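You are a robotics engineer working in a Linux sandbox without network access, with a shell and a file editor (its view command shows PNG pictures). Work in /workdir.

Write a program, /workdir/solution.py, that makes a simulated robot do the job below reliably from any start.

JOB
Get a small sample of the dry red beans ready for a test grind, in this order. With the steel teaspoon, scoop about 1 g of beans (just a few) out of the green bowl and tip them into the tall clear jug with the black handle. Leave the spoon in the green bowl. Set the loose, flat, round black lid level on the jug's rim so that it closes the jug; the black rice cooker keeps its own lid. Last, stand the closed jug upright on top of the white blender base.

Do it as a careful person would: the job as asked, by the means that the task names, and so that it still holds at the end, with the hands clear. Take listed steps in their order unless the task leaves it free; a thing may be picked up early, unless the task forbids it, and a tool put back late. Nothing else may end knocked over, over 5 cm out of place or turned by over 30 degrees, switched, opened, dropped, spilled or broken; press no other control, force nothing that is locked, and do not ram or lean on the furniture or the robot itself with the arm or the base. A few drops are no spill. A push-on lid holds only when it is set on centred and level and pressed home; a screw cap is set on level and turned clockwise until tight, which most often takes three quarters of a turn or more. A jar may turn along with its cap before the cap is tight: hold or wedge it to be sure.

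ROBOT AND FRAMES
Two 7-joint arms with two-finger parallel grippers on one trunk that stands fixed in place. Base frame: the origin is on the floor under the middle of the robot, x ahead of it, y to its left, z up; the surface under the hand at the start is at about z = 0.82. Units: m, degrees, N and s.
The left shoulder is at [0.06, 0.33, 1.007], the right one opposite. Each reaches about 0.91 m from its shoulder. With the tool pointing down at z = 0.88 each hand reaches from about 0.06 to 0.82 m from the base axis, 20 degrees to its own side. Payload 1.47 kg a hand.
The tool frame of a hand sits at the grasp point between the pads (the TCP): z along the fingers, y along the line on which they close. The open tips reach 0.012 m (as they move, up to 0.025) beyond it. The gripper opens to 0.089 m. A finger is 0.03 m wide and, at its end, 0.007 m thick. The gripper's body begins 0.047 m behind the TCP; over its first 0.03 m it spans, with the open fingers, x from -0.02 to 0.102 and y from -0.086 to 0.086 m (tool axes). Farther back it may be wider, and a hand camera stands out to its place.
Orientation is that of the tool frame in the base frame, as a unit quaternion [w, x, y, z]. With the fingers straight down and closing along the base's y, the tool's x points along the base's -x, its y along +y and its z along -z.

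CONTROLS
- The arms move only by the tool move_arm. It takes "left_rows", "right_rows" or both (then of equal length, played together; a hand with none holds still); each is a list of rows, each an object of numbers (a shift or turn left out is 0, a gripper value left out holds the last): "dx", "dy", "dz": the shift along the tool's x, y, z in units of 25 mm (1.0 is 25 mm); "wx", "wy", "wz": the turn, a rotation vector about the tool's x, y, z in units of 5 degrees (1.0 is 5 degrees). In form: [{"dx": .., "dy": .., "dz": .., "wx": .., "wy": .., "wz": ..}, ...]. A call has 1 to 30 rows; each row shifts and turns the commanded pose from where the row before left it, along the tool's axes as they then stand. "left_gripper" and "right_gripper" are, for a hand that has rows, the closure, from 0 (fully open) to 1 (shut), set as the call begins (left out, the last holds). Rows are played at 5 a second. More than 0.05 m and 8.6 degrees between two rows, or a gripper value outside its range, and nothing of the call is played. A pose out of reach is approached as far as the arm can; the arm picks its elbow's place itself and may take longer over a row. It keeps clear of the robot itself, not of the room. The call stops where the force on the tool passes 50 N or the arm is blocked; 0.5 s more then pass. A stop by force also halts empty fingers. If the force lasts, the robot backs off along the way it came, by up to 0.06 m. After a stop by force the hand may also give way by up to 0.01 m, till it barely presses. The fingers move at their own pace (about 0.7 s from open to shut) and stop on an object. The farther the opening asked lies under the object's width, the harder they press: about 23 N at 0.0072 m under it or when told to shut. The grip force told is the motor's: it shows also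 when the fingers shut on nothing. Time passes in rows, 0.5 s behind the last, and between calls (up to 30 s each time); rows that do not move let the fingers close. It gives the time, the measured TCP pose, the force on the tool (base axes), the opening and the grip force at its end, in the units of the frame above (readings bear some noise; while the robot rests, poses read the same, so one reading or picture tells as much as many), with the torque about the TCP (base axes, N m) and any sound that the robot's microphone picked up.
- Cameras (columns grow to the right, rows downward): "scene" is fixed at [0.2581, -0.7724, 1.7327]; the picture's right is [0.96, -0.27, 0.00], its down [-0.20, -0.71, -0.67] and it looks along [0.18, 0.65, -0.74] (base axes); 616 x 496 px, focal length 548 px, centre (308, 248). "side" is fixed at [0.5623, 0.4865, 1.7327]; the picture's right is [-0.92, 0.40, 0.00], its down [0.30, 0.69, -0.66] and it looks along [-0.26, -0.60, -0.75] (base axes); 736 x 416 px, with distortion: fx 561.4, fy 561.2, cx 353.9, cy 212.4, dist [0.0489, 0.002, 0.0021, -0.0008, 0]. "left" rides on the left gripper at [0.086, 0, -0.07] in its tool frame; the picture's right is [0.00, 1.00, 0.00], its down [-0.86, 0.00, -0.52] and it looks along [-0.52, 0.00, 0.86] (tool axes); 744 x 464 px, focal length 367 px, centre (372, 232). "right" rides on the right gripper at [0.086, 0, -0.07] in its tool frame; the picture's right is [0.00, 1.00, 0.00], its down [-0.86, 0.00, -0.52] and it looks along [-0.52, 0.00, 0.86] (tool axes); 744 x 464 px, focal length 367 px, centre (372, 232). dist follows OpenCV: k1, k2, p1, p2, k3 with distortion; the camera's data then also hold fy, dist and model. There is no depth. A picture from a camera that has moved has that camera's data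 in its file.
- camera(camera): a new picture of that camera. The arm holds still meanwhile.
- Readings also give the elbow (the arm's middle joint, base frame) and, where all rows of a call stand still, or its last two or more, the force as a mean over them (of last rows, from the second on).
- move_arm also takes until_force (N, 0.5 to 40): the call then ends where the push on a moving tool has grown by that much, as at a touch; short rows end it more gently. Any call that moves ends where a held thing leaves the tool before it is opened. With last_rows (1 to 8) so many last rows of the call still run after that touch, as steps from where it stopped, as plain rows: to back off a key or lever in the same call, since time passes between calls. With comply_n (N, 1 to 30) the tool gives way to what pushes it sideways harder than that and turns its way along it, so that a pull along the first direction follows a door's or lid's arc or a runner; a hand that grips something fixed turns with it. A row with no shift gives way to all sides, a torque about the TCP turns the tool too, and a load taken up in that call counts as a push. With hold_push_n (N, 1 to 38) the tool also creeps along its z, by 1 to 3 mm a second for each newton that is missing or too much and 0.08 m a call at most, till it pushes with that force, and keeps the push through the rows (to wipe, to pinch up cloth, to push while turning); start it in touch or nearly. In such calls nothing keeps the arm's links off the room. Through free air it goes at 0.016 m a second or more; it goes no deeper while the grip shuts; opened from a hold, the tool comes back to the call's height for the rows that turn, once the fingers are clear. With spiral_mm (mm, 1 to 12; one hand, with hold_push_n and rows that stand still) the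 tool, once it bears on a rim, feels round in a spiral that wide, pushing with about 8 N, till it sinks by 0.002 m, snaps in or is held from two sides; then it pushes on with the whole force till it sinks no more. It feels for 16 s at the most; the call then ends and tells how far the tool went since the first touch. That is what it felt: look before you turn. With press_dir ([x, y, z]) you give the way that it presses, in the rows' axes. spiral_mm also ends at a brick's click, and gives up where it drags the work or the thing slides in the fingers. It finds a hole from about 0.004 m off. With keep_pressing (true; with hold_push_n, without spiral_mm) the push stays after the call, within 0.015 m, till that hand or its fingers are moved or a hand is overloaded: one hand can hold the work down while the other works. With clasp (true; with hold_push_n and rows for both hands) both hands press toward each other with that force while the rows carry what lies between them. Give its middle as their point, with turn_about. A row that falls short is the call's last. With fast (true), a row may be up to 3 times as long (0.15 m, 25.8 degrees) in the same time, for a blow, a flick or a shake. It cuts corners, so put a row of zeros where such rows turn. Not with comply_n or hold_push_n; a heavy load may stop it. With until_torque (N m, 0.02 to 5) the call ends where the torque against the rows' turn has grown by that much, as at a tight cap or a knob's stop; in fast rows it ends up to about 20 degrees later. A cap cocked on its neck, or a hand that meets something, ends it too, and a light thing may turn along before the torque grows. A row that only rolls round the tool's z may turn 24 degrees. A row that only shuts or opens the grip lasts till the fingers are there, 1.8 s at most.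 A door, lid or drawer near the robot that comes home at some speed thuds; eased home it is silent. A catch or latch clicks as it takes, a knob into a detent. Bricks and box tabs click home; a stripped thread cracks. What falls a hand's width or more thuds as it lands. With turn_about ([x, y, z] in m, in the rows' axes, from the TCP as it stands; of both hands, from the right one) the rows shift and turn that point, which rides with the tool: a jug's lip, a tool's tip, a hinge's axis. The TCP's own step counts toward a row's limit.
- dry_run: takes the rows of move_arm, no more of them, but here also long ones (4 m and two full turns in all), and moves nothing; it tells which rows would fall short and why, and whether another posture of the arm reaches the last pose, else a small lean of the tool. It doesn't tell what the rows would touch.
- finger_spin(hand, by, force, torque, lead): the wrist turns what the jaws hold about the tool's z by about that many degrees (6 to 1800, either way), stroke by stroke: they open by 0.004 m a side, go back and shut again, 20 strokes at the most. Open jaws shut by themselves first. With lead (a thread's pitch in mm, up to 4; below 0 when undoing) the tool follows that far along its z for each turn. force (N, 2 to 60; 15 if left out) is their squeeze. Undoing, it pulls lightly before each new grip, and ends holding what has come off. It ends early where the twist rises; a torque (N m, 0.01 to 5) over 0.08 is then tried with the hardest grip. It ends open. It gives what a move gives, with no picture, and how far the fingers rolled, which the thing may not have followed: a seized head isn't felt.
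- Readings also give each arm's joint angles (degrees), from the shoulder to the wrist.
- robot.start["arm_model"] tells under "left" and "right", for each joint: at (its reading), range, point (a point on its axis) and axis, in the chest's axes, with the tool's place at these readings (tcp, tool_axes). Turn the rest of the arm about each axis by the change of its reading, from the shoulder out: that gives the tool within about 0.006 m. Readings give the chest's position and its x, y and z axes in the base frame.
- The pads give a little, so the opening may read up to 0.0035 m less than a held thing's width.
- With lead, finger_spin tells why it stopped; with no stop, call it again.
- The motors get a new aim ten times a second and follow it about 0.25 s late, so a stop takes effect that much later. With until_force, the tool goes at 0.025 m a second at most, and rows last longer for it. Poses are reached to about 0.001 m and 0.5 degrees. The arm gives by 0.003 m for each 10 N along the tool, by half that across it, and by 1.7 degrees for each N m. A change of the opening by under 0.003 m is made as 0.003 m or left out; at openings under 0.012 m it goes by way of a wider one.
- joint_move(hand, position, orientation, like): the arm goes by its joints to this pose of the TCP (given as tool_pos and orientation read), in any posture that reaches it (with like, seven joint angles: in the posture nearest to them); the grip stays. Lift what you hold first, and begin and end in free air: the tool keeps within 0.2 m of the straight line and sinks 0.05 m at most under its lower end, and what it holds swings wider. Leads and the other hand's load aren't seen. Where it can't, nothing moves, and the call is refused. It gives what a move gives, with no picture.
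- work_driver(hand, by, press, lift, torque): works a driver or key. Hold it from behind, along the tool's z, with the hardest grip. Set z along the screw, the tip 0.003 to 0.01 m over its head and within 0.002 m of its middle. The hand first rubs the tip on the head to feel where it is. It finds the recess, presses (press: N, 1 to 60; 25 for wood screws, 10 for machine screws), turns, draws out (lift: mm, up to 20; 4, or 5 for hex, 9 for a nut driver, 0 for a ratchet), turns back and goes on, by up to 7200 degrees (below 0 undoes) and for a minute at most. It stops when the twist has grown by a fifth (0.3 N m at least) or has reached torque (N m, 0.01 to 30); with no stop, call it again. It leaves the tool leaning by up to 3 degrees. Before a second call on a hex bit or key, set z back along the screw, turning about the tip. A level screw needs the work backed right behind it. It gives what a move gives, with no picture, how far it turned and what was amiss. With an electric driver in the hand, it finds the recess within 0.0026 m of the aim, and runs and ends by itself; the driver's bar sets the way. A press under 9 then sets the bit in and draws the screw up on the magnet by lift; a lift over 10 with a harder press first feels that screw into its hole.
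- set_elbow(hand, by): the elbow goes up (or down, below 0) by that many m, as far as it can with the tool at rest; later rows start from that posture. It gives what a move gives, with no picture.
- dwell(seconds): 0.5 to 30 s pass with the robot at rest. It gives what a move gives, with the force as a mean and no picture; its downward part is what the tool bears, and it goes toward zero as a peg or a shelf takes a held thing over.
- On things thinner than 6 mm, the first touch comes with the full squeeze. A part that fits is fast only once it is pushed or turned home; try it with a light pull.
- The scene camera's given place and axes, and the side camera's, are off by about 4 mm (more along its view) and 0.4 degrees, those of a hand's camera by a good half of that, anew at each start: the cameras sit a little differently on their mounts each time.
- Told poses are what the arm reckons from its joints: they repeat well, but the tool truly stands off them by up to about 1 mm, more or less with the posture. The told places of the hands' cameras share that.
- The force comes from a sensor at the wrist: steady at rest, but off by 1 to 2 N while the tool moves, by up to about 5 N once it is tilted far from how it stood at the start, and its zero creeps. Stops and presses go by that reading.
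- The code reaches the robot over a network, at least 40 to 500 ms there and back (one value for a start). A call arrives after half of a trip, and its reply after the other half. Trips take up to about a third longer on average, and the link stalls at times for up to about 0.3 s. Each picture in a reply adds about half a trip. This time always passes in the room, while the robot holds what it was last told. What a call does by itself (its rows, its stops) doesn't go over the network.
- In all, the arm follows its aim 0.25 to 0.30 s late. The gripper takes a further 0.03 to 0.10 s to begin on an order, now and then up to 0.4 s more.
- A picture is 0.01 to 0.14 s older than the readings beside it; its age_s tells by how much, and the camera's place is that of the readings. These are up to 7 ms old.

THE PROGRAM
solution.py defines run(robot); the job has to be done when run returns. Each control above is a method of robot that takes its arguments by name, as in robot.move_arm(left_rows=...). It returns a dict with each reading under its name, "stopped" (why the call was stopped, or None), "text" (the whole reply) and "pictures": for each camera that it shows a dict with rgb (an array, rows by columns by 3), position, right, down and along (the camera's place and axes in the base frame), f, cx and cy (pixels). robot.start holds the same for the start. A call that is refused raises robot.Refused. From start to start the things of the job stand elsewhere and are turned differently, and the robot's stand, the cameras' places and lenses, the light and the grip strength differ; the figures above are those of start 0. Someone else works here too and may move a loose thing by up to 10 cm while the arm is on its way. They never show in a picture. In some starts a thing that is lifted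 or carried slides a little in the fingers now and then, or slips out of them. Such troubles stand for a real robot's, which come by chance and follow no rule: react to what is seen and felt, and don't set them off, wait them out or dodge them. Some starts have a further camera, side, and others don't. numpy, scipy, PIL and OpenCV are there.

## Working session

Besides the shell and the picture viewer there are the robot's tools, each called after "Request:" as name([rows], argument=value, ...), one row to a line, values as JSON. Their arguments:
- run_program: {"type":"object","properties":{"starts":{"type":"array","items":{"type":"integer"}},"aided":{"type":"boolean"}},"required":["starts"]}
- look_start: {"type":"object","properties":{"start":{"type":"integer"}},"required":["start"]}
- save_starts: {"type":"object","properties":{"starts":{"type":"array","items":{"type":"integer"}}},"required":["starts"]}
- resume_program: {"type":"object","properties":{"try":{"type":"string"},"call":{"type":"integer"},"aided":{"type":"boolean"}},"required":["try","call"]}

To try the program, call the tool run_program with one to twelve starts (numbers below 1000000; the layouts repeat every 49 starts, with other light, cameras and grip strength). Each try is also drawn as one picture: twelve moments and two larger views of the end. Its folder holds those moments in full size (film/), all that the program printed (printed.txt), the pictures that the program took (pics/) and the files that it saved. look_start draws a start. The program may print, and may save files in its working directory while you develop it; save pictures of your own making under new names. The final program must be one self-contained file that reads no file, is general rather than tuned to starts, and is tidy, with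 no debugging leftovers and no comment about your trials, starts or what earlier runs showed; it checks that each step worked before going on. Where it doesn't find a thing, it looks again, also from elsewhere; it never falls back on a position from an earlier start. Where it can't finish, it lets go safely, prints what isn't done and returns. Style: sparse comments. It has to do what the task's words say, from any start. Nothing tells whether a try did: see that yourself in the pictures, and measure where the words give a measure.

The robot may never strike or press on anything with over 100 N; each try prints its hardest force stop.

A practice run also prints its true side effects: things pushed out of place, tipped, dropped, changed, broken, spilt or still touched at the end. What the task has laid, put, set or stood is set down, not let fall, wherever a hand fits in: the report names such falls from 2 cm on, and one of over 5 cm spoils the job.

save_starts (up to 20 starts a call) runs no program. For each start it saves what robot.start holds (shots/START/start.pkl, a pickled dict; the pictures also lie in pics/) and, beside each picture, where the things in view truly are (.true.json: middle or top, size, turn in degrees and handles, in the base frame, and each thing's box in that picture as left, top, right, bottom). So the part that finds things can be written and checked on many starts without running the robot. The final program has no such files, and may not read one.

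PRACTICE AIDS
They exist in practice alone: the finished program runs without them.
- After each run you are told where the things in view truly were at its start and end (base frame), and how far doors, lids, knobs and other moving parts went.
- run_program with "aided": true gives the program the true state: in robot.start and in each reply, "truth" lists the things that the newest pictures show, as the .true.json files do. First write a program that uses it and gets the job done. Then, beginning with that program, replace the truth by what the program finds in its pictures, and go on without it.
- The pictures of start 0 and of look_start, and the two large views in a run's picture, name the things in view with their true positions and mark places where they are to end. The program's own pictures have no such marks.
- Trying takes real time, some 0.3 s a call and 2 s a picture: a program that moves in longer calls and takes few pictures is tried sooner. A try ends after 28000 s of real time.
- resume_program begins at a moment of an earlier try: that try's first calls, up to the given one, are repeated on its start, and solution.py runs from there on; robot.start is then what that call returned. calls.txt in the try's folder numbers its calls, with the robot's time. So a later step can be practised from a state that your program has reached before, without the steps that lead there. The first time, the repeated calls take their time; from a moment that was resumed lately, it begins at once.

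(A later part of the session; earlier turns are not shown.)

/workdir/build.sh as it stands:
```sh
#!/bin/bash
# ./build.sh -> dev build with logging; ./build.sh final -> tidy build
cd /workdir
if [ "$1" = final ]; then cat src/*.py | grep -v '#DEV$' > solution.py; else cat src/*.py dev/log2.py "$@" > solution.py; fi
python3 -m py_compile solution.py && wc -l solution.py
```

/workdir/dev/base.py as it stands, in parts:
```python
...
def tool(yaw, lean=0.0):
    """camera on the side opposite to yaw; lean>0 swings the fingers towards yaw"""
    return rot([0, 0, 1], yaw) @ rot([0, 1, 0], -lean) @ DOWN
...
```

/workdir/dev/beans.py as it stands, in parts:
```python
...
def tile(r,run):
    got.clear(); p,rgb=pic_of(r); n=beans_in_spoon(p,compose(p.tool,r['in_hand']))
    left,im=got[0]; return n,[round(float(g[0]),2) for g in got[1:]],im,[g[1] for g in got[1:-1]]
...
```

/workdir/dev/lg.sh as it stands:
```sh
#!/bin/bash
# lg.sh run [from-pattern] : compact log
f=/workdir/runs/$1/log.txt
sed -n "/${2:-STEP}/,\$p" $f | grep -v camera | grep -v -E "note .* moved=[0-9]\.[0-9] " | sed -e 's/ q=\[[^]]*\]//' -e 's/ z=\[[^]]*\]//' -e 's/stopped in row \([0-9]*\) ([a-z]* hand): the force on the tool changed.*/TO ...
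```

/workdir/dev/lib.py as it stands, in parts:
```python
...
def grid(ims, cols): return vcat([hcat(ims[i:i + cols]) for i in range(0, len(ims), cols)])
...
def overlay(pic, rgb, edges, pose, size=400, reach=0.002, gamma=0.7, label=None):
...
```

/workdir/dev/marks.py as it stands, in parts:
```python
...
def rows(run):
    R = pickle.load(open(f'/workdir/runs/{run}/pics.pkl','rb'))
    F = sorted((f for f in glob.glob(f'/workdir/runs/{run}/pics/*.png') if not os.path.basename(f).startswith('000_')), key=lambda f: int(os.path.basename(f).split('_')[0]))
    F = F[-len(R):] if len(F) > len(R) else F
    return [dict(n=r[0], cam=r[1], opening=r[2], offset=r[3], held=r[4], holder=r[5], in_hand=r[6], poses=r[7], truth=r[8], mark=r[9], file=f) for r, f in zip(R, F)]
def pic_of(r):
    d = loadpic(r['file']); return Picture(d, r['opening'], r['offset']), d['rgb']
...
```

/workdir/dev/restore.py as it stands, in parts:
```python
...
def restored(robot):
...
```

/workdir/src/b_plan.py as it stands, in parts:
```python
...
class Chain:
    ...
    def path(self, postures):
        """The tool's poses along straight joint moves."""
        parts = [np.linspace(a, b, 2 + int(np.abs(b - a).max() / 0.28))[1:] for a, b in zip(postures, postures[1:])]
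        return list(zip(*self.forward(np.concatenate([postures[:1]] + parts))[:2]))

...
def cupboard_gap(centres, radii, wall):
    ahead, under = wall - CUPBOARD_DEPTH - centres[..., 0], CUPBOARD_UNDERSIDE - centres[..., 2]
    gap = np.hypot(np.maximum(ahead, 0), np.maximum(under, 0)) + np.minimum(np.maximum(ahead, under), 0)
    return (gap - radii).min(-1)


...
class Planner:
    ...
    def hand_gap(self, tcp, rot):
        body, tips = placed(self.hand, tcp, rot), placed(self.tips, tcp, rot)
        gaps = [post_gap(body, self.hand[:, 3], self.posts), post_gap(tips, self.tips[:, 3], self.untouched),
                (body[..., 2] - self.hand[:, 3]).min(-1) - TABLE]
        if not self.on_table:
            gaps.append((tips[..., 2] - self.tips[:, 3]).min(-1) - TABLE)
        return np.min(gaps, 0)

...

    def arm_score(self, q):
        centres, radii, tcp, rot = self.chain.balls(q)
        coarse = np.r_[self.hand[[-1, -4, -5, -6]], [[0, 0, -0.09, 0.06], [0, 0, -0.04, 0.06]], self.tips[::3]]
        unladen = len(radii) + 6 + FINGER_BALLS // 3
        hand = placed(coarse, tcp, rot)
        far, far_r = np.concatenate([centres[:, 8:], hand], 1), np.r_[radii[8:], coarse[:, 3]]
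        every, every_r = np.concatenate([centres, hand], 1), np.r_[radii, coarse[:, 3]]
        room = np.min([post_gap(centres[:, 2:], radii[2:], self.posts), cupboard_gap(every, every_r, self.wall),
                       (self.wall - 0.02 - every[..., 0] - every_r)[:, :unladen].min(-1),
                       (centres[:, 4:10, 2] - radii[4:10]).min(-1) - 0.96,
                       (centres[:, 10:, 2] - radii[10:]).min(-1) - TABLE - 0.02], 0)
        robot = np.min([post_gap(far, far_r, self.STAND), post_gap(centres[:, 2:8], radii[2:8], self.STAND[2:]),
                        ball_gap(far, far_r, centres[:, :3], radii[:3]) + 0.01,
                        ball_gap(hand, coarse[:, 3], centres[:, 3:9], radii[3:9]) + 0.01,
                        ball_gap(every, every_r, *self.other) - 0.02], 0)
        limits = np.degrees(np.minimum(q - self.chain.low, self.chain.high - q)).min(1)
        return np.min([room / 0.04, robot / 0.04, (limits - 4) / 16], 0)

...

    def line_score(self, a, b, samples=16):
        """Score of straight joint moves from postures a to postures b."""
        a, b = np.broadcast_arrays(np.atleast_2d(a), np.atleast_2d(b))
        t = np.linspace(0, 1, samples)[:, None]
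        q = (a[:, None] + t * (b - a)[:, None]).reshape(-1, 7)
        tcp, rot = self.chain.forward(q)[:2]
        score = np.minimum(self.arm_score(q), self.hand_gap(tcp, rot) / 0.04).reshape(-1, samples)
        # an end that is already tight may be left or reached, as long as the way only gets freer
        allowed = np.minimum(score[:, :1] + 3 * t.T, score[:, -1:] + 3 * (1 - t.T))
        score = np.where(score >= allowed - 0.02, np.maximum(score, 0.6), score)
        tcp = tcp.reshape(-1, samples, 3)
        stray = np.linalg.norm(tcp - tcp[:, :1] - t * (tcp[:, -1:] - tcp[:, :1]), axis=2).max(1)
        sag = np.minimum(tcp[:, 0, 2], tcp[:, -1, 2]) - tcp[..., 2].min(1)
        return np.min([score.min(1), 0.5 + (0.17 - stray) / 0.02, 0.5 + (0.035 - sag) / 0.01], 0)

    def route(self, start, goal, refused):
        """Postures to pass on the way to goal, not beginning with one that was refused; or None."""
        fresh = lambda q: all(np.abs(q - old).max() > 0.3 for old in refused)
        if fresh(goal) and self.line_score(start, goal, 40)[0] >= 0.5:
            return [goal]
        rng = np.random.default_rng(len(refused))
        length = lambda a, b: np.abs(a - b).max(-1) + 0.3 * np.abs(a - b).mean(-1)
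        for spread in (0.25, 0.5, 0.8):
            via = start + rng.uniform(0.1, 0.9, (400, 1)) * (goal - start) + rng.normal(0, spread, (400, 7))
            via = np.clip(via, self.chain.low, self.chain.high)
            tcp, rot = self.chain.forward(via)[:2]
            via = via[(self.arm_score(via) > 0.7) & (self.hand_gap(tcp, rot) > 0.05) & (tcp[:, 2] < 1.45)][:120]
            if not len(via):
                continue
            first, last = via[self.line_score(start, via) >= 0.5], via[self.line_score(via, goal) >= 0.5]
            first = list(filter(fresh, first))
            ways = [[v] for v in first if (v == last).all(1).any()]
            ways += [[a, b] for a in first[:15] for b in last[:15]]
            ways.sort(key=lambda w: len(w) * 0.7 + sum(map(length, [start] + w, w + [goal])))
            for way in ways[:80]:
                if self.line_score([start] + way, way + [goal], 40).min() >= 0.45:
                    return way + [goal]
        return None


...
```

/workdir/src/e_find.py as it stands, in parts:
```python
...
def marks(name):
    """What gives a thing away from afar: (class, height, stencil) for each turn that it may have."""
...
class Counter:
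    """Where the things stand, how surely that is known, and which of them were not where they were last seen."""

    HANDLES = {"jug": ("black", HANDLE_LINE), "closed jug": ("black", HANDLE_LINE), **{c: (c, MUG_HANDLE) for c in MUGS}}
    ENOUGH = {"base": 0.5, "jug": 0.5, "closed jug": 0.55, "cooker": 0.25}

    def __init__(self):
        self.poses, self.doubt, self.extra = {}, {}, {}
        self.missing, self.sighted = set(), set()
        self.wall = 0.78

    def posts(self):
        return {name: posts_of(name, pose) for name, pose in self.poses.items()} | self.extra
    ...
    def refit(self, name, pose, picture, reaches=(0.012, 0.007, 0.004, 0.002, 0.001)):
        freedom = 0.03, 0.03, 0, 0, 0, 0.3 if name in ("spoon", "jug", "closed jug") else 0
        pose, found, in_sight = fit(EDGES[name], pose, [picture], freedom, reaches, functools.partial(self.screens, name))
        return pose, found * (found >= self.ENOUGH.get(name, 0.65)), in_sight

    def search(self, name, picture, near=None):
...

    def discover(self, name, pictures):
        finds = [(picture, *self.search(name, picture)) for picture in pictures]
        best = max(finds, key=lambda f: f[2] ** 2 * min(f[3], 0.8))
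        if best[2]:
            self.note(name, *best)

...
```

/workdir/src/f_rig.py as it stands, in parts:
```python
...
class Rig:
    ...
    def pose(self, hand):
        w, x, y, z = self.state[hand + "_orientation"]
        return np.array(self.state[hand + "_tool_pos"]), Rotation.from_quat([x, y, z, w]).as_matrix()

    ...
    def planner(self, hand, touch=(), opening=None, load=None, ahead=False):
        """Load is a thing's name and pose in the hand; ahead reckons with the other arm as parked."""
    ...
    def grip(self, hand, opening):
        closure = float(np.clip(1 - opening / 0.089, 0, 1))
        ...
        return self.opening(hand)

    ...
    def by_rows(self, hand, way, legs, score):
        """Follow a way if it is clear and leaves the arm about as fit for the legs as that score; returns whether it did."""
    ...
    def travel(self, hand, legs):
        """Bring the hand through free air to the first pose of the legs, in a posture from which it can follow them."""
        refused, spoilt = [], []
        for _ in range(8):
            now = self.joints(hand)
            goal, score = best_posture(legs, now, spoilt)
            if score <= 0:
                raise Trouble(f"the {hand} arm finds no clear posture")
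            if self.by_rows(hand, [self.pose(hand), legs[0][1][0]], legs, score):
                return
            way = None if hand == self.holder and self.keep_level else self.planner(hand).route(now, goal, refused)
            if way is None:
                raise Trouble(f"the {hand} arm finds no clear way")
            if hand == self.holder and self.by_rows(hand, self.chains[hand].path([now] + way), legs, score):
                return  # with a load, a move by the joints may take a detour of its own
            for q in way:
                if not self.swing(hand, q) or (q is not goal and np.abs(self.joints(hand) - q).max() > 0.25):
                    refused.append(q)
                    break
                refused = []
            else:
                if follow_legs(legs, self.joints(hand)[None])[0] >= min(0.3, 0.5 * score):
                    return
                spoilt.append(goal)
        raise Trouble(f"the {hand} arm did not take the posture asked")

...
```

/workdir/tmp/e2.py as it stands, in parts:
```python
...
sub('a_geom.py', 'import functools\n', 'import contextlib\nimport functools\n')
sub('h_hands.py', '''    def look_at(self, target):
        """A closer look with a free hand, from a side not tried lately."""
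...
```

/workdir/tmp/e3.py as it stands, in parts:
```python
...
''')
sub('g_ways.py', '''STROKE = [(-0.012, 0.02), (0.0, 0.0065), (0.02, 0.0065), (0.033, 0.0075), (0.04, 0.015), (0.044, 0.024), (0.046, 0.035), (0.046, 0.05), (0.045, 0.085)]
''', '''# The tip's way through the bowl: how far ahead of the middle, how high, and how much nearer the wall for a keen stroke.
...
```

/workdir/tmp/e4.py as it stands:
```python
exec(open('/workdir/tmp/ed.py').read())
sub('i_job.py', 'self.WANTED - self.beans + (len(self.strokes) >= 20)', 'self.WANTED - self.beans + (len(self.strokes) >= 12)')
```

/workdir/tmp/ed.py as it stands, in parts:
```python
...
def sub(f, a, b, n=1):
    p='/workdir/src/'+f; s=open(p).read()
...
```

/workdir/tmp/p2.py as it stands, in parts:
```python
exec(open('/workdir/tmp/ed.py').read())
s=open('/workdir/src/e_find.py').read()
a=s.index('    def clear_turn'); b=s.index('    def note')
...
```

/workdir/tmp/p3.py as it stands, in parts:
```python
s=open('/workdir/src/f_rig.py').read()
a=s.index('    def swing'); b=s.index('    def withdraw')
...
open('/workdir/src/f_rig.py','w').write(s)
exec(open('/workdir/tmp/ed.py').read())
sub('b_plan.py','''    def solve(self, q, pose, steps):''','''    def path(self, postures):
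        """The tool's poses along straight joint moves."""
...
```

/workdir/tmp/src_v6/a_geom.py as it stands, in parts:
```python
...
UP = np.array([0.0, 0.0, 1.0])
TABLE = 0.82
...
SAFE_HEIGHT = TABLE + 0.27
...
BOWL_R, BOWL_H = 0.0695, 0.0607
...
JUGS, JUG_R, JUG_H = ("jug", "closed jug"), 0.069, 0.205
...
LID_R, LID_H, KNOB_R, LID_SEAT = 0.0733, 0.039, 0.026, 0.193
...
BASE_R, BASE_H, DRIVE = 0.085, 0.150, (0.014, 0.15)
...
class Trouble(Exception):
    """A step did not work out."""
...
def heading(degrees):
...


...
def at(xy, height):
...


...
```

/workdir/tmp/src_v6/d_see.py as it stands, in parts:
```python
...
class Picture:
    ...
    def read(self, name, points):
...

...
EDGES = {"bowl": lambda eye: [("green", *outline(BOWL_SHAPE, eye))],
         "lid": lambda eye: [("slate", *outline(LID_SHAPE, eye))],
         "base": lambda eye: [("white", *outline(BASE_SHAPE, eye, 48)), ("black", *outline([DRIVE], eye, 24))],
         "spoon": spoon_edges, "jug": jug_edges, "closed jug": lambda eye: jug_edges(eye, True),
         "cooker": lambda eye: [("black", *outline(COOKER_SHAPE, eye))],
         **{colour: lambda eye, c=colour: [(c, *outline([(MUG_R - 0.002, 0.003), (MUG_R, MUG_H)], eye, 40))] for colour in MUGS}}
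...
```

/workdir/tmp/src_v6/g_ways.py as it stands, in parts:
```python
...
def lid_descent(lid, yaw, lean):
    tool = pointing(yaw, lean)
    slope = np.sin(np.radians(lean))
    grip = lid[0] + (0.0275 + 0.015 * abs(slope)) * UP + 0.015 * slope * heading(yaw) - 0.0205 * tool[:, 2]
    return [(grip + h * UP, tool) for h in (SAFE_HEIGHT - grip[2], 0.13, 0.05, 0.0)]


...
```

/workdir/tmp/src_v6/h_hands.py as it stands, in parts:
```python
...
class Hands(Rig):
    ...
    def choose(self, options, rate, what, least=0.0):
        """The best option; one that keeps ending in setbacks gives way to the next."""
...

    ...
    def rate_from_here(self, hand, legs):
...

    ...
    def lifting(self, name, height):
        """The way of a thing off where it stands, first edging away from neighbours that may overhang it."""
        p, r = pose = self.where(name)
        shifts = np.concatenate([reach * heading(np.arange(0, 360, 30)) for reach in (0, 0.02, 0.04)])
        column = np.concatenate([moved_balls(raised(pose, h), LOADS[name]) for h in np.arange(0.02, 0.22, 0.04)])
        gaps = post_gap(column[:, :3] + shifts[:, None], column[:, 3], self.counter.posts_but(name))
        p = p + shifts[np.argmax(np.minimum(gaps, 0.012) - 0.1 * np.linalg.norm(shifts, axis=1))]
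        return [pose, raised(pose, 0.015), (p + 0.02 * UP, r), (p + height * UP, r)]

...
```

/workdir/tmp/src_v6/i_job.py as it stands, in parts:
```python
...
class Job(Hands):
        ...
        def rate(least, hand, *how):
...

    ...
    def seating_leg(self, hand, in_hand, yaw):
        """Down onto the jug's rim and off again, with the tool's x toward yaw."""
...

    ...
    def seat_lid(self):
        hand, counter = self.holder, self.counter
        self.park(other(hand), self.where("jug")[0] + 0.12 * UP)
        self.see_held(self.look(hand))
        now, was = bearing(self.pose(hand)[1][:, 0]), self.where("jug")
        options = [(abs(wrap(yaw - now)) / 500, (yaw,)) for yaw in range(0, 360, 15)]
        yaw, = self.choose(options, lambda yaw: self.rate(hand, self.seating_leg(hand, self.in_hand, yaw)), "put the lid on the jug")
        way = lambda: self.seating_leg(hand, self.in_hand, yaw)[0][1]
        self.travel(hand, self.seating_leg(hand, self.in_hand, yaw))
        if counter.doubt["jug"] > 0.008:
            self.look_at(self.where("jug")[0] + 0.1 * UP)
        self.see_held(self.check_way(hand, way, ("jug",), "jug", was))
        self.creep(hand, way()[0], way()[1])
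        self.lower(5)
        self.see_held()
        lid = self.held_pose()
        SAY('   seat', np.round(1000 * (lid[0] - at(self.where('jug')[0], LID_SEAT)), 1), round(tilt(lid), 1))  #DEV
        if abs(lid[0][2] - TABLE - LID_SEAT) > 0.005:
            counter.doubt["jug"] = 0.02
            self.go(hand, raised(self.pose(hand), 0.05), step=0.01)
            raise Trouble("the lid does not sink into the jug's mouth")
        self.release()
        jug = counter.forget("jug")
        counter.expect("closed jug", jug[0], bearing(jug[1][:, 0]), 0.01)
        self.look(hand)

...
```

```bash
cd /workdir; cat > tmp/p4.py <<'E'
exec(open('/workdir/tmp/ed.py').read())
sub('b_plan.py','''    def arm_score(self, q):
        centres''','''    def arm_score(self, q, headroom=0.0):
        centres''')
sub('b_plan.py','''cupboard_gap(every, every_r, self.wall),''','''cupboard_gap(every + np.reshape(headroom, (-1, 1, 1)) * UP, every_r, self.wall),''')
sub('b_plan.py','''    def line_score(self, a, b, samples=16):
        """Score of straight joint moves from postures a to postures b."""''','''    def line_score(self, a, b, headroom, samples=16):
        """Score of straight joint moves from postures a to postures b, with that headroom midway."""''')
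sub('b_plan.py','''        score = np.minimum(self.arm_score(q), self.hand_gap(tcp, rot) / 0.04).reshape(-1, samples)''','''        score = np.minimum(self.arm_score(q, np.tile(headroom * (1 - np.abs(2 * t - 1)), (len(a), 1))), self.hand_gap(tcp, rot) / 0.04).reshape(-1, samples)''')
sub('b_plan.py','''    def route(self, start, goal, refused):''','''    def route(self, start, goal, refused, headroom=0.0):''')
sub('b_plan.py','''self.line_score(start, goal, 40)[0]''','''self.line_score(start, goal, headroom, 40)[0]''')
sub('b_plan.py','''via[self.line_score(start, via) >= 0.5], via[self.line_score(via, goal) >= 0.5]''','''via[self.line_score(start, via, headroom) >= 0.5], via[self.line_score(via, goal, headroom) >= 0.5]''')
sub('b_plan.py','''way + [goal], 40).min()''','''way + [goal], headroom, 40).min()''')
sub('f_rig.py','''            way = None if hand == self.holder and self.keep_level else self.planner(hand).route(now, goal, refused)
            if way is None:
                raise Trouble(f"the {hand} arm finds no clear way")
            if hand == self.holder and self.by_rows(hand, self.chains[hand].path([now] + way), legs, score):
                return  # with a load, a move by the joints may take a detour of its own
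''','''            laden = hand == self.holder  # with a load, a move by the joints may arch upward of its own accord
            route = functools.partial(self.planner(hand).route, now, goal, refused)
            way = None if laden and self.keep_level else (laden and route(0.08)) or route()
            if way is None:
                raise Trouble(f"the {hand} arm finds no clear way")
            if laden and self.by_rows(hand, self.chains[hand].path([now] + way), legs, score):
                return
''')
sub('i_job.py','''        yaw, = self.choose(options, lambda yaw: self.rate(hand, self.seating_leg(hand, self.in_hand, yaw)), "put the lid on the jug")
        way = lambda: self.seating_leg(hand, self.in_hand, yaw)[0][1]
        self.travel(hand, self.seating_leg(hand, self.in_hand, yaw))
''','''        leg = lambda yaw: self.seating_leg(hand, self.in_hand, yaw)
        straight = lambda yaw: self.rate_from_here(hand, [(self.planner(hand), [self.pose(hand), leg(yaw)[0][1][0]])] + leg(yaw))
        yaw, = self.choose(options, lambda yaw: max(straight(yaw), 0.4 * self.rate(hand, leg(yaw))), "put the lid on the jug")
        way = lambda: leg(yaw)[0][1]
        self.travel(hand, leg(yaw))
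''')
E
python3 tmp/p4.py
export OMP_NUM_THREADS=1; (python3 dev/offline.py 17 18 19 20 21 22 23 24 > tmp/o1.txt 2>&1 &  python3 dev/offline.py 25 26 27 28 29 30 31 32 > tmp/o2.txt 2>&1; wait); cut -c1-420 tmp/o1.txt tmp/o2.txt
```

```text
17 ok cpu16 J:spoon:dip_into_bowl:[-54,77,47,-56,33,26,95] J:spoon:dip_into_bowl:[-65,41,62,-50,33,45,12] R R
18 ok cpu14 J:spoon:dip_into_bowl:[74,-9,-63,-51,15,54,-38] J:spoon:dip_into_bowl:[-61,80,49,-50,76,30,4] R
19 ok cpu15 R R J:spoon:dip_into_bowl:[74,-8,-67,-47,16,50,-38] J:spoon:dip_into_bowl:[-57,78,45,-49,76,27,4] R reac(L,15,0,-0.025,0)0.57
20 ok cpu19 J:spoon:dip_into_bowl:[83,59,-76,-54,14,26,-77] R J:spoon:dip_into_bowl:[-48,40,33,-51,64,51,-57] take(L,135,-30,0)0.19
21 ok cpu16 R
22 ok cpu7 J:spoon:dip_into_bowl:[-19,-24,-42,29,54,3,-108] R R
23 ok cpu18 R
24 ok cpu14 R J:lid:seat_lid:[-19,30,20,-16,7,-10,-7] J:lid:seat_lid:[-46,50,34,-24,42,-9,1]
25 ok cpu8 J:spoon:dip_into_bowl:[-42,66,10,-92,51,32,-38] J:spoon:dip_into_bowl:[-56,37,71,-67,16,55,-51] R R
26 ok cpu14 R R
27 ok cpu15 J:spoon:dip_into_bowl:[12,26,-39,-38,43,40,-65] J:spoon:dip_into_bowl:[-14,65,38,-57,33,47,-58] reac(L,-15,-15,0.0,0)0.66 put(R,-1,6,0,0.19,0)0.11
28 ok cpu17 R J:spoon:dip_into_bowl:[36,6,-38,-36,25,18,67] J:spoon:dip_into_bowl:[0,28,-2,-6,6,9,42] scoo(30,(0,35,85))0.08 scoo(30,(0,35,85))-0.1
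29 ok cpu16 J:spoon:dip_into_bowl:[-55,94,50,-74,37,5,156] J:spoon:dip_into_bowl:[-47,50,38,-69,64,33,-18] scoo(30,(30,35,85))0.22 put(R,1,9,20,0.19,-110)-0.01
30 ok cpu11 R R J:spoon:dip_into_bowl:[-72,-3,41,-9,17,28,-128]
31 ok cpu6 R R look(R,-120,0.52)0.23
32 ok cpu11 R take(L,12,0)0.2
```

```bash
cd /workdir; cat > tmp/p5.py <<'E'
exec(open('/workdir/tmp/ed.py').read())
sub('e_find.py','''        freedom = 0.03, 0.03, 0, 0, 0, 0.3 if name in ("spoon", "jug", "closed jug") else 0
''','''        perched = name == "lid" and pose[0][2] > TABLE + 0.02
        freedom = 0.03, 0.03, 0.004 * perched, 0.1 * perched, 0.1 * perched, 0.3 * (name in ("spoon", *JUGS))
''')
sub('e_find.py','''    def discover(self, name, pictures):
        finds = [(picture, *self.search(name, picture)) for picture in pictures]
''','''    def discover(self, name, pictures):
        perches = [at(self.poses[under][0], height) for under, height in self.PERCHES.items() if name == "lid" and under in self.poses]
        finds = [(picture, *self.search(name, picture, near)) for picture in pictures for near in [None] + perches * (name in self.missing)]
''')
sub('e_find.py','''    ENOUGH = {''','''    PERCHES = {"jug": LID_SEAT + 0.004, "bowl": BOWL_H - 0.004, "base": BASE_H}  # where a dropped lid may come to rest
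    ENOUGH = {''')
sub('g_ways.py','''    grip = lid[0] + (0.0275 + 0.015 * abs(slope)) * UP + 0.015 * slope * heading(yaw) - 0.0205 * tool[:, 2]
    return [(grip + h * UP, tool) for h in (SAFE_HEIGHT - grip[2], 0.13, 0.05, 0.0)]''','''    grip = lid[0] + 0.0275 * lid[1][:, 2] + 0.015 * (abs(slope) * UP + slope * heading(yaw)) - 0.0205 * tool[:, 2]
    top = max(SAFE_HEIGHT - grip[2], 0.07)
    return [(grip + h * UP, tool) for h in (top, min(0.13, top - 0.01), 0.05, 0.0)]''')
sub('h_hands.py','''(p + 0.02 * UP, r), (p + height * UP, r)]''','''(p + 0.02 * UP, r), (at(p, max(height, p[2] - TABLE + 0.04)), r)]''')
E
python3 tmp/p5.py; grep -n "lifting(" src/*.py
cat > tmp/t41.py <<'E'
exec(open('/workdir/dev/marks.py').read())
def SAY(*a): print(*a)
def NOTE(*a): pass
R=[r for r in rows('028_start26') if r['n']>=148][:8]; ims=[]
for r in R:
    pic,rgb=pic_of(r); c=Counter(); c.poses=dict(r['poses']); c.wall=0.85; c.missing={'lid'}; c.doubt={k:0.003 for k in c.poses}; c.doubt['lid']=0.1
    t0=time.time(); c.discover('lid',[pic]); p,rot=c.poses['lid']
    print(r['n'],r['cam'],c.missing,(p+0.02*rot[:,2]).round(4),rot[:,2].round(2),r['truth'].get('blender lid',{}).get('centre'),c.poses['jug'][0],round(time.time()-t0,1))
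    ims.append(overlay(pic,rgb,EDGES['lid'],c.poses['lid'],300))
cv2.imwrite('tmp/m.png',grid(ims,4))
E
OMP_NUM_THREADS=1 python3 tmp/t41.py 2>&1 | grep -v Warn
```

```text
src/h_hands.py:119:    def lifting(self, name, height):
src/i_job.py:317:        lid, lift = self.where("lid"), self.lifting("lid", JUG_H + 0.04)
src/i_job.py:329:        lift = self.lifting("lid", JUG_H + 0.04)
src/i_job.py:381:        lift, seat = self.lifting(name, 0.04), at(self.where("base")[0], BASE_H)
src/i_job.py:401:        lift = self.lifting(name, 0.04)
   poor lid [ 0.476 -0.013  1.015] 1.0 0.0123
   missing lid
148 left {'lid'} [0.4687 0.028  0.84  ] [0. 0. 1.] [0.462, 0.017, 1.041] [0.4689 0.0275 0.82  ] 0.3
149 right set() [0.4615 0.0182 1.0427] [0.13 0.2  0.97] [0.462, 0.017, 1.041] [0.4689 0.0275 0.82  ] 0.2
152 right set() [0.4636 0.019  1.0383] [0.1  0.17 0.98] [0.462, 0.017, 1.041] [0.4689 0.0275 0.82  ] 0.2
157 left set() [0.4626 0.0168 1.04  ] [0.11 0.19 0.98] [0.462, 0.017, 1.041] [0.4689 0.0275 0.82  ] 0.2
159 left set() [0.4601 0.0149 1.0411] [0.12 0.12 0.99] [0.462, 0.017, 1.041] [0.4689 0.0275 0.82  ] 0.2
161 left {'lid'} [0.4687 0.028  0.84  ] [0. 0. 1.] [0.462, 0.017, 1.041] [0.4689 0.0275 0.82  ] 0.3
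164 right {'lid'} [0.4687 0.028  0.84  ] [0. 0. 1.] [0.462, 0.017, 1.041] [0.4689 0.0275 0.82  ] 0.2
167 right set() [0.4628 0.0175 1.0394] [0.1  0.2  0.97] [0.462, 0.017, 1.041] [0.4689 0.0275 0.82  ] 0.3
```

View /workdir/tmp/m.png

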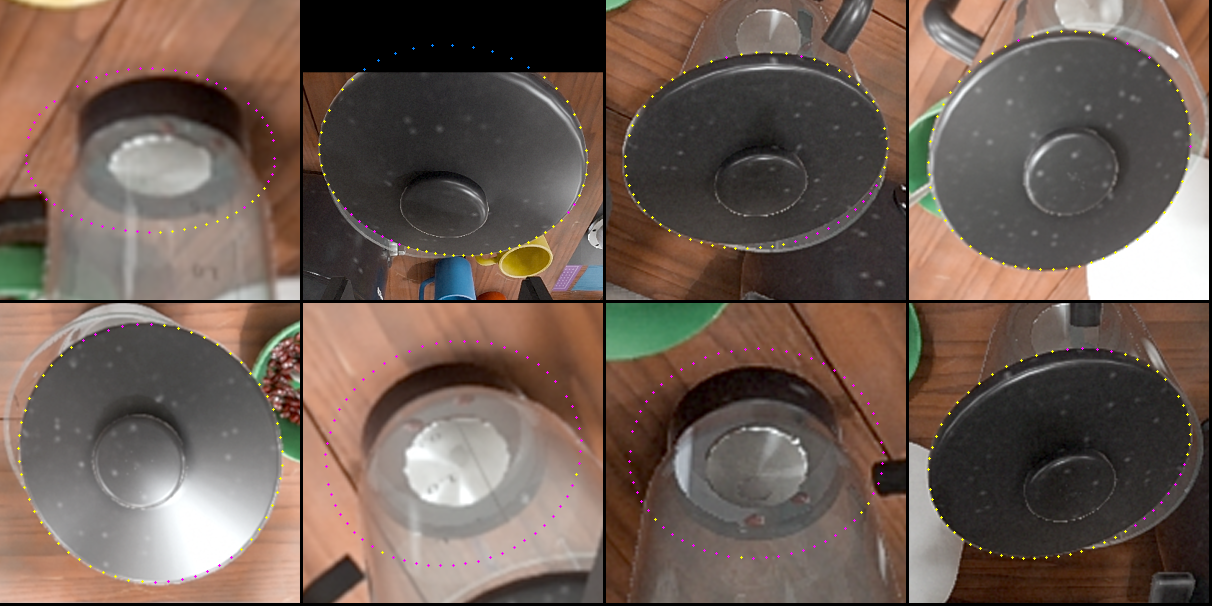

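```bash
cd /workdir; python3 dev/restore.py 028_start26 148; cat > dev/e15.py <<'E'
_Job, _run = Job, run
def run(robot):
    global Job
    job = restored(robot)
    job.beans_done = True; job.counter.missing.add('lid'); job.counter.doubt['lid'] = 0.1
    job.survey = job.fetch_beans = lambda: None
    def first():
        if not job.setbacks: raise Trouble('test')
    job.leave_spoon = first
    Job = lambda r: job
    _run(robot)
E
./build.sh tmp/state.py dev/e15.py; grep -n "^147\|^ *147\|^ *148" runs/028_start26/calls.txt | cut -c1-200
```

```text
148 None ['bowl', 'jug', 'base', 'cooker', 'yellow', 'blue', 'red', 'lid']
2027 solution.py
147:147 237.9 s move_arm
148:148 238.0 s camera
```

Request:
resume_program(try="028_start26", call=147, aided=true)

```text
start 26: the program ran to its end; ended at 396 s after 117 calls; force stops 0; side effects: none; picture: runs/030_start26/film.png
truly, at the start (base frame, m): teaspoon middle [0.406, 0.145, 0.827], turned 2.0 degrees; plastic bowl middle [0.452, -0.156, 0.85], turned 163.0 degrees; blender jug middle [0.445, 0.029, 0.923], turned 180.0 degrees; blender lid middle [0.5, -0.397, 0.839], turned 45.0 degrees; blender middle [0.666, -0.149, 0.895], turned 18.0 degrees; plastic mug middle [0.348, 0.245, 0.868], turned 20.0 degrees; rice cooker lid middle [0.663, 0.249, 1.035], turned -90.0 degrees; rice cooker heat dial middle [0.533, 0.249, 0.872], turned to 210.0 degrees (shut 210.0, open 0.0); blender drive middle [0.666, -0.149, 0.966], turned to -0.0 degrees (shut 0.0, open 180.0); rice cooker middle [0.663, 0.249, 0.915], turned -90.0 degrees; plastic mug middle [0.448, 0.375, 0.868], turned 20.0 degrees
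truly, at the end (base frame, m): teaspoon middle [0.438, -0.182, 0.864], turned 60.0 degrees; plastic bowl middle [0.453, -0.156, 0.85], turned 163.0 degrees; blender jug middle [0.649, -0.16, 1.073], turned -151.0 degrees; blender lid middle [0.671, -0.149, 1.182], turned 169.0 degrees; blender middle [0.666, -0.149, 0.895], turned 18.0 degrees; plastic mug middle [0.348, 0.505, 0.868], turned 20.0 degrees; plastic mug middle [0.448, 0.375, 0.868], turned 20.0 degrees; plastic mug middle [0.348, 0.245, 0.868], turned 20.0 degrees
truly, parts that move: rice cooker heat dial turns from 210 (shut) to 0 (open) degrees: 210 at the start, 210 to 210 on the way, 210 at the end; blender drive turns from 0 (shut) to 180 (open) degrees: -0 at the start, -0 to -0 on the way, -0 at the end; blender speed dial turns from 0 (shut) to 120 (open) degrees: 0 at the start, 0 to 0 on the way, 0 at the end; kettle switch turns from 0 (shut) to 14 (open) degrees: 0 at the start, 0 to 0 on the way, 0 at the end; kettle lid turns from 0 (shut) to 82 (open) degrees: -0 at the start, -0 to -0 on the way, -0 at the end; left food cupboard door turns from 0 (shut) to 108 (open) degrees: 0 at the start, 0 to 0 on the way, 0 at the end; tap spout turns from 0 (shut) to 60 (open) degrees: 0 at the start, 0 to 0 on the way, 0 at the end
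Done, with 4 beans in the jug.
```

```bash
cd /workdir; dev/lg.sh 030_start26 STEP 170 | head -48; ./build.sh
```

```text
STEP finding the things 0
STEP tipping the beans into the jug 0
STEP leaving the spoon in the bowl 0
TROUBLE test
STEP leaving the spoon in the bowl 1
missing lid
poor lid [ 0.476 -0.013  1.015] 1.0 0.0123
missing lid
note lid [0.4589,0.0141] -1 f=0.74 s=0.83 doubt=1.7 moved=203.7 err=[-3.1,-2.9]
STEP closing the jug 0
best take the lid ('right',180,-15,0) 0.5
[3] 241.4 r n=1 {'right_gripper': 0.1573033707865168} p=[0.4684,0.0277,1.1232] w=0.0747/0.1 F=[-0.06,0.88,0.12] T=[-0.13,0.01,0.0]  
[4] 247.4 joint r n=0  p=[0.4612,0.0197,1.1437] w=0.0747/0.1 F=[-0.1,0.5,0.0] T=[-0.04,0.0,-0.04] like_err=3  
[7] 249.1 r n=1 {uf: 4} p=[0.461,0.0194,1.136] w=0.0747/0.0 F=[-0.2,0.8,0.3] T=[-0.09,-0.01,-0.05]  
[10] 250.8 r n=1 {uf: 4} p=[0.4614,0.0188,1.1265] w=0.0747/0.0 F=[0.2,0.6,0.1] T=[-0.07,0.04,-0.03]  
[13] 254.1 r n=5 {uf: 4} p=[0.4613,0.0186,1.0776] w=0.0747/0.0 F=[0.2,0.6,0.1] T=[-0.07,0.03,-0.03]  
[14] 255.8 r n=1 {'right_gripper': 1.0} p=[0.4635,0.0171,1.0917] w=0.0/22.2 F=[1.04,-0.85,9.13] T=[-0.12,0.07,-0.06]  
[16] 258.0 r n=1 {'right_gripper': 0.1573033707865168} p=[0.4634,0.0173,1.0917] w=0.0751/0.0 F=[-0.02,0.49,-0.4] T=[-0.06,0.02,-0.04]  
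TROUBLE the fingers missed the lid
STEP closing the jug 1
poor jug [0.488 0.031 0.82 ] 0.66 0.0085
missing jug
missing lid
note jug [0.4814,0.0554] -158 f=0.68 s=0.96 doubt=7.7 moved=30.5 err=[1.8,9.8],-2.9
poor lid [0.487 0.039 1.021] 0.89 0.0113
missing lid
note jug [0.4786,0.0457] -158 f=0.59 s=0.68 doubt=3.3 moved=10.1 err=[-1.0,0.1],-2.9
note lid [0.4862,0.0318] 0 f=0.70 s=0.78 doubt=2.1 moved=204.0 err=[1.2,-3.2]
best take the lid ('right',180,-15,0) 0.5
[19] 262.9 r n=3 {uf: 8} p=[0.461,0.0188,1.108] w=0.0751/0.1 F=[0.2,0.1,-0.2] T=[0.01,0.03,-0.02]  
TROUBLE the right hand did not get where it should (out of reach)
STEP closing the jug 2
best take the lid ('left',180,-15,0) 0.4
[20] 267.4 joint r n=0  p=[0.4488,-0.4169,1.0854] w=0.0751/0.1 F=[-0.1,0.3,0.0] T=[-0.07,-0.01,0.04] like_err=23  
[21] 270.7 joint r n=0  p=[0.2662,-0.465,1.2571] w=0.0751/0.1 F=[0.1,0.9,0.3] T=[-0.12,0.04,-0.01] like_err=0  
[22] 271.7 r n=1 {'right_gripper': 0.0} p=[0.2662,-0.465,1.257] w=0.0888/0.1 F=[0.02,0.88,0.53] T=[-0.14,0.04,-0.02]  
[23] 273.1 l n=1 {'left_gripper': 0.1573033707865168} p=[0.273,0.4682,1.2502] w=0.0747/0.0 F=[-0.45,0.57,0.33] T=[-0.03,-0.04,0.01]  
[24] 279.2 joint l n=0  p=[0.4821,0.0362,1.1422] w=0.0747/0.0 F=[-0.2,0.2,0.5] T=[-0.01,0.0,0.0] like_err=3  
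[27] 280.9 l n=1 {uf: 4} p=[0.4823,0.0359,1.1319] w=0.0747/0.0 F=[-0.3,0.3,0.1] T=[-0.03,-0.04,-0.01]  
[30] 282.6 l n=1 {uf: 4} p=[0.4809,0.0348,1.1227] w=0.0747/0.0 F=[-0.3,0.3,0.1] T=[-0.03,-0.04,-0.01]  
[33] 285.9 l n=6 {uf: 4} p=[0.483,0.036,1.0724] w=0.0747/0.0 F=[-0.5,0.1,0.5] T=[0.01,-0.05,-0.01]  
[34] 287.6 l n=1 {'left_gripper': 1.0} p=[0.482,0.0362,1.0751] w=0.0511/27.7 F=[-1.73,1.19,3.9] T=[-0.07,-0.03,-0.03]  
held lid f=0.84 s=0.82 shift=[0.1,-0.7,0.9] turn=[-0.1,0.1,0.1] at=[0.4861,0.0304,1.0221] ypr=[0.4,-5.9,-9.4] true=[0.485,0.034,1.04] 166.0 tilt=12
[36] 291.1 l n=13  p=[0.4619,0.0708,1.0935] w=0.0511/27.7 F=[-0.3,0.0,-0.3] T=[0.01,-0.01,-0.01]  
[37] 292.2 l n=2  p=[0.4624,0.0697,1.1187] w=0.0511/28.0 F=[-0.3,0.1,-0.6] T=[-0.02,-0.03,-0.01]  
held lid f=0.73 s=0.82 shift=[0.2,-0.2,1.0] turn=[0.0,0.3,0.1] at=[0.4666,0.0643,1.0659] ypr=[0.3,-5.6,-9.1] true=[0.465,0.068,1.084] 166.0 tilt=11
best put the lid on the jug (180,) 0.7
[40] 294.2 l n=2  p=[0.4805,0.0427,1.1188] w=0.0511/27.6 F=[-0.3,-0.1,-0.9] T=[0.02,-0.04,-0.01]  
2004 solution.py
```

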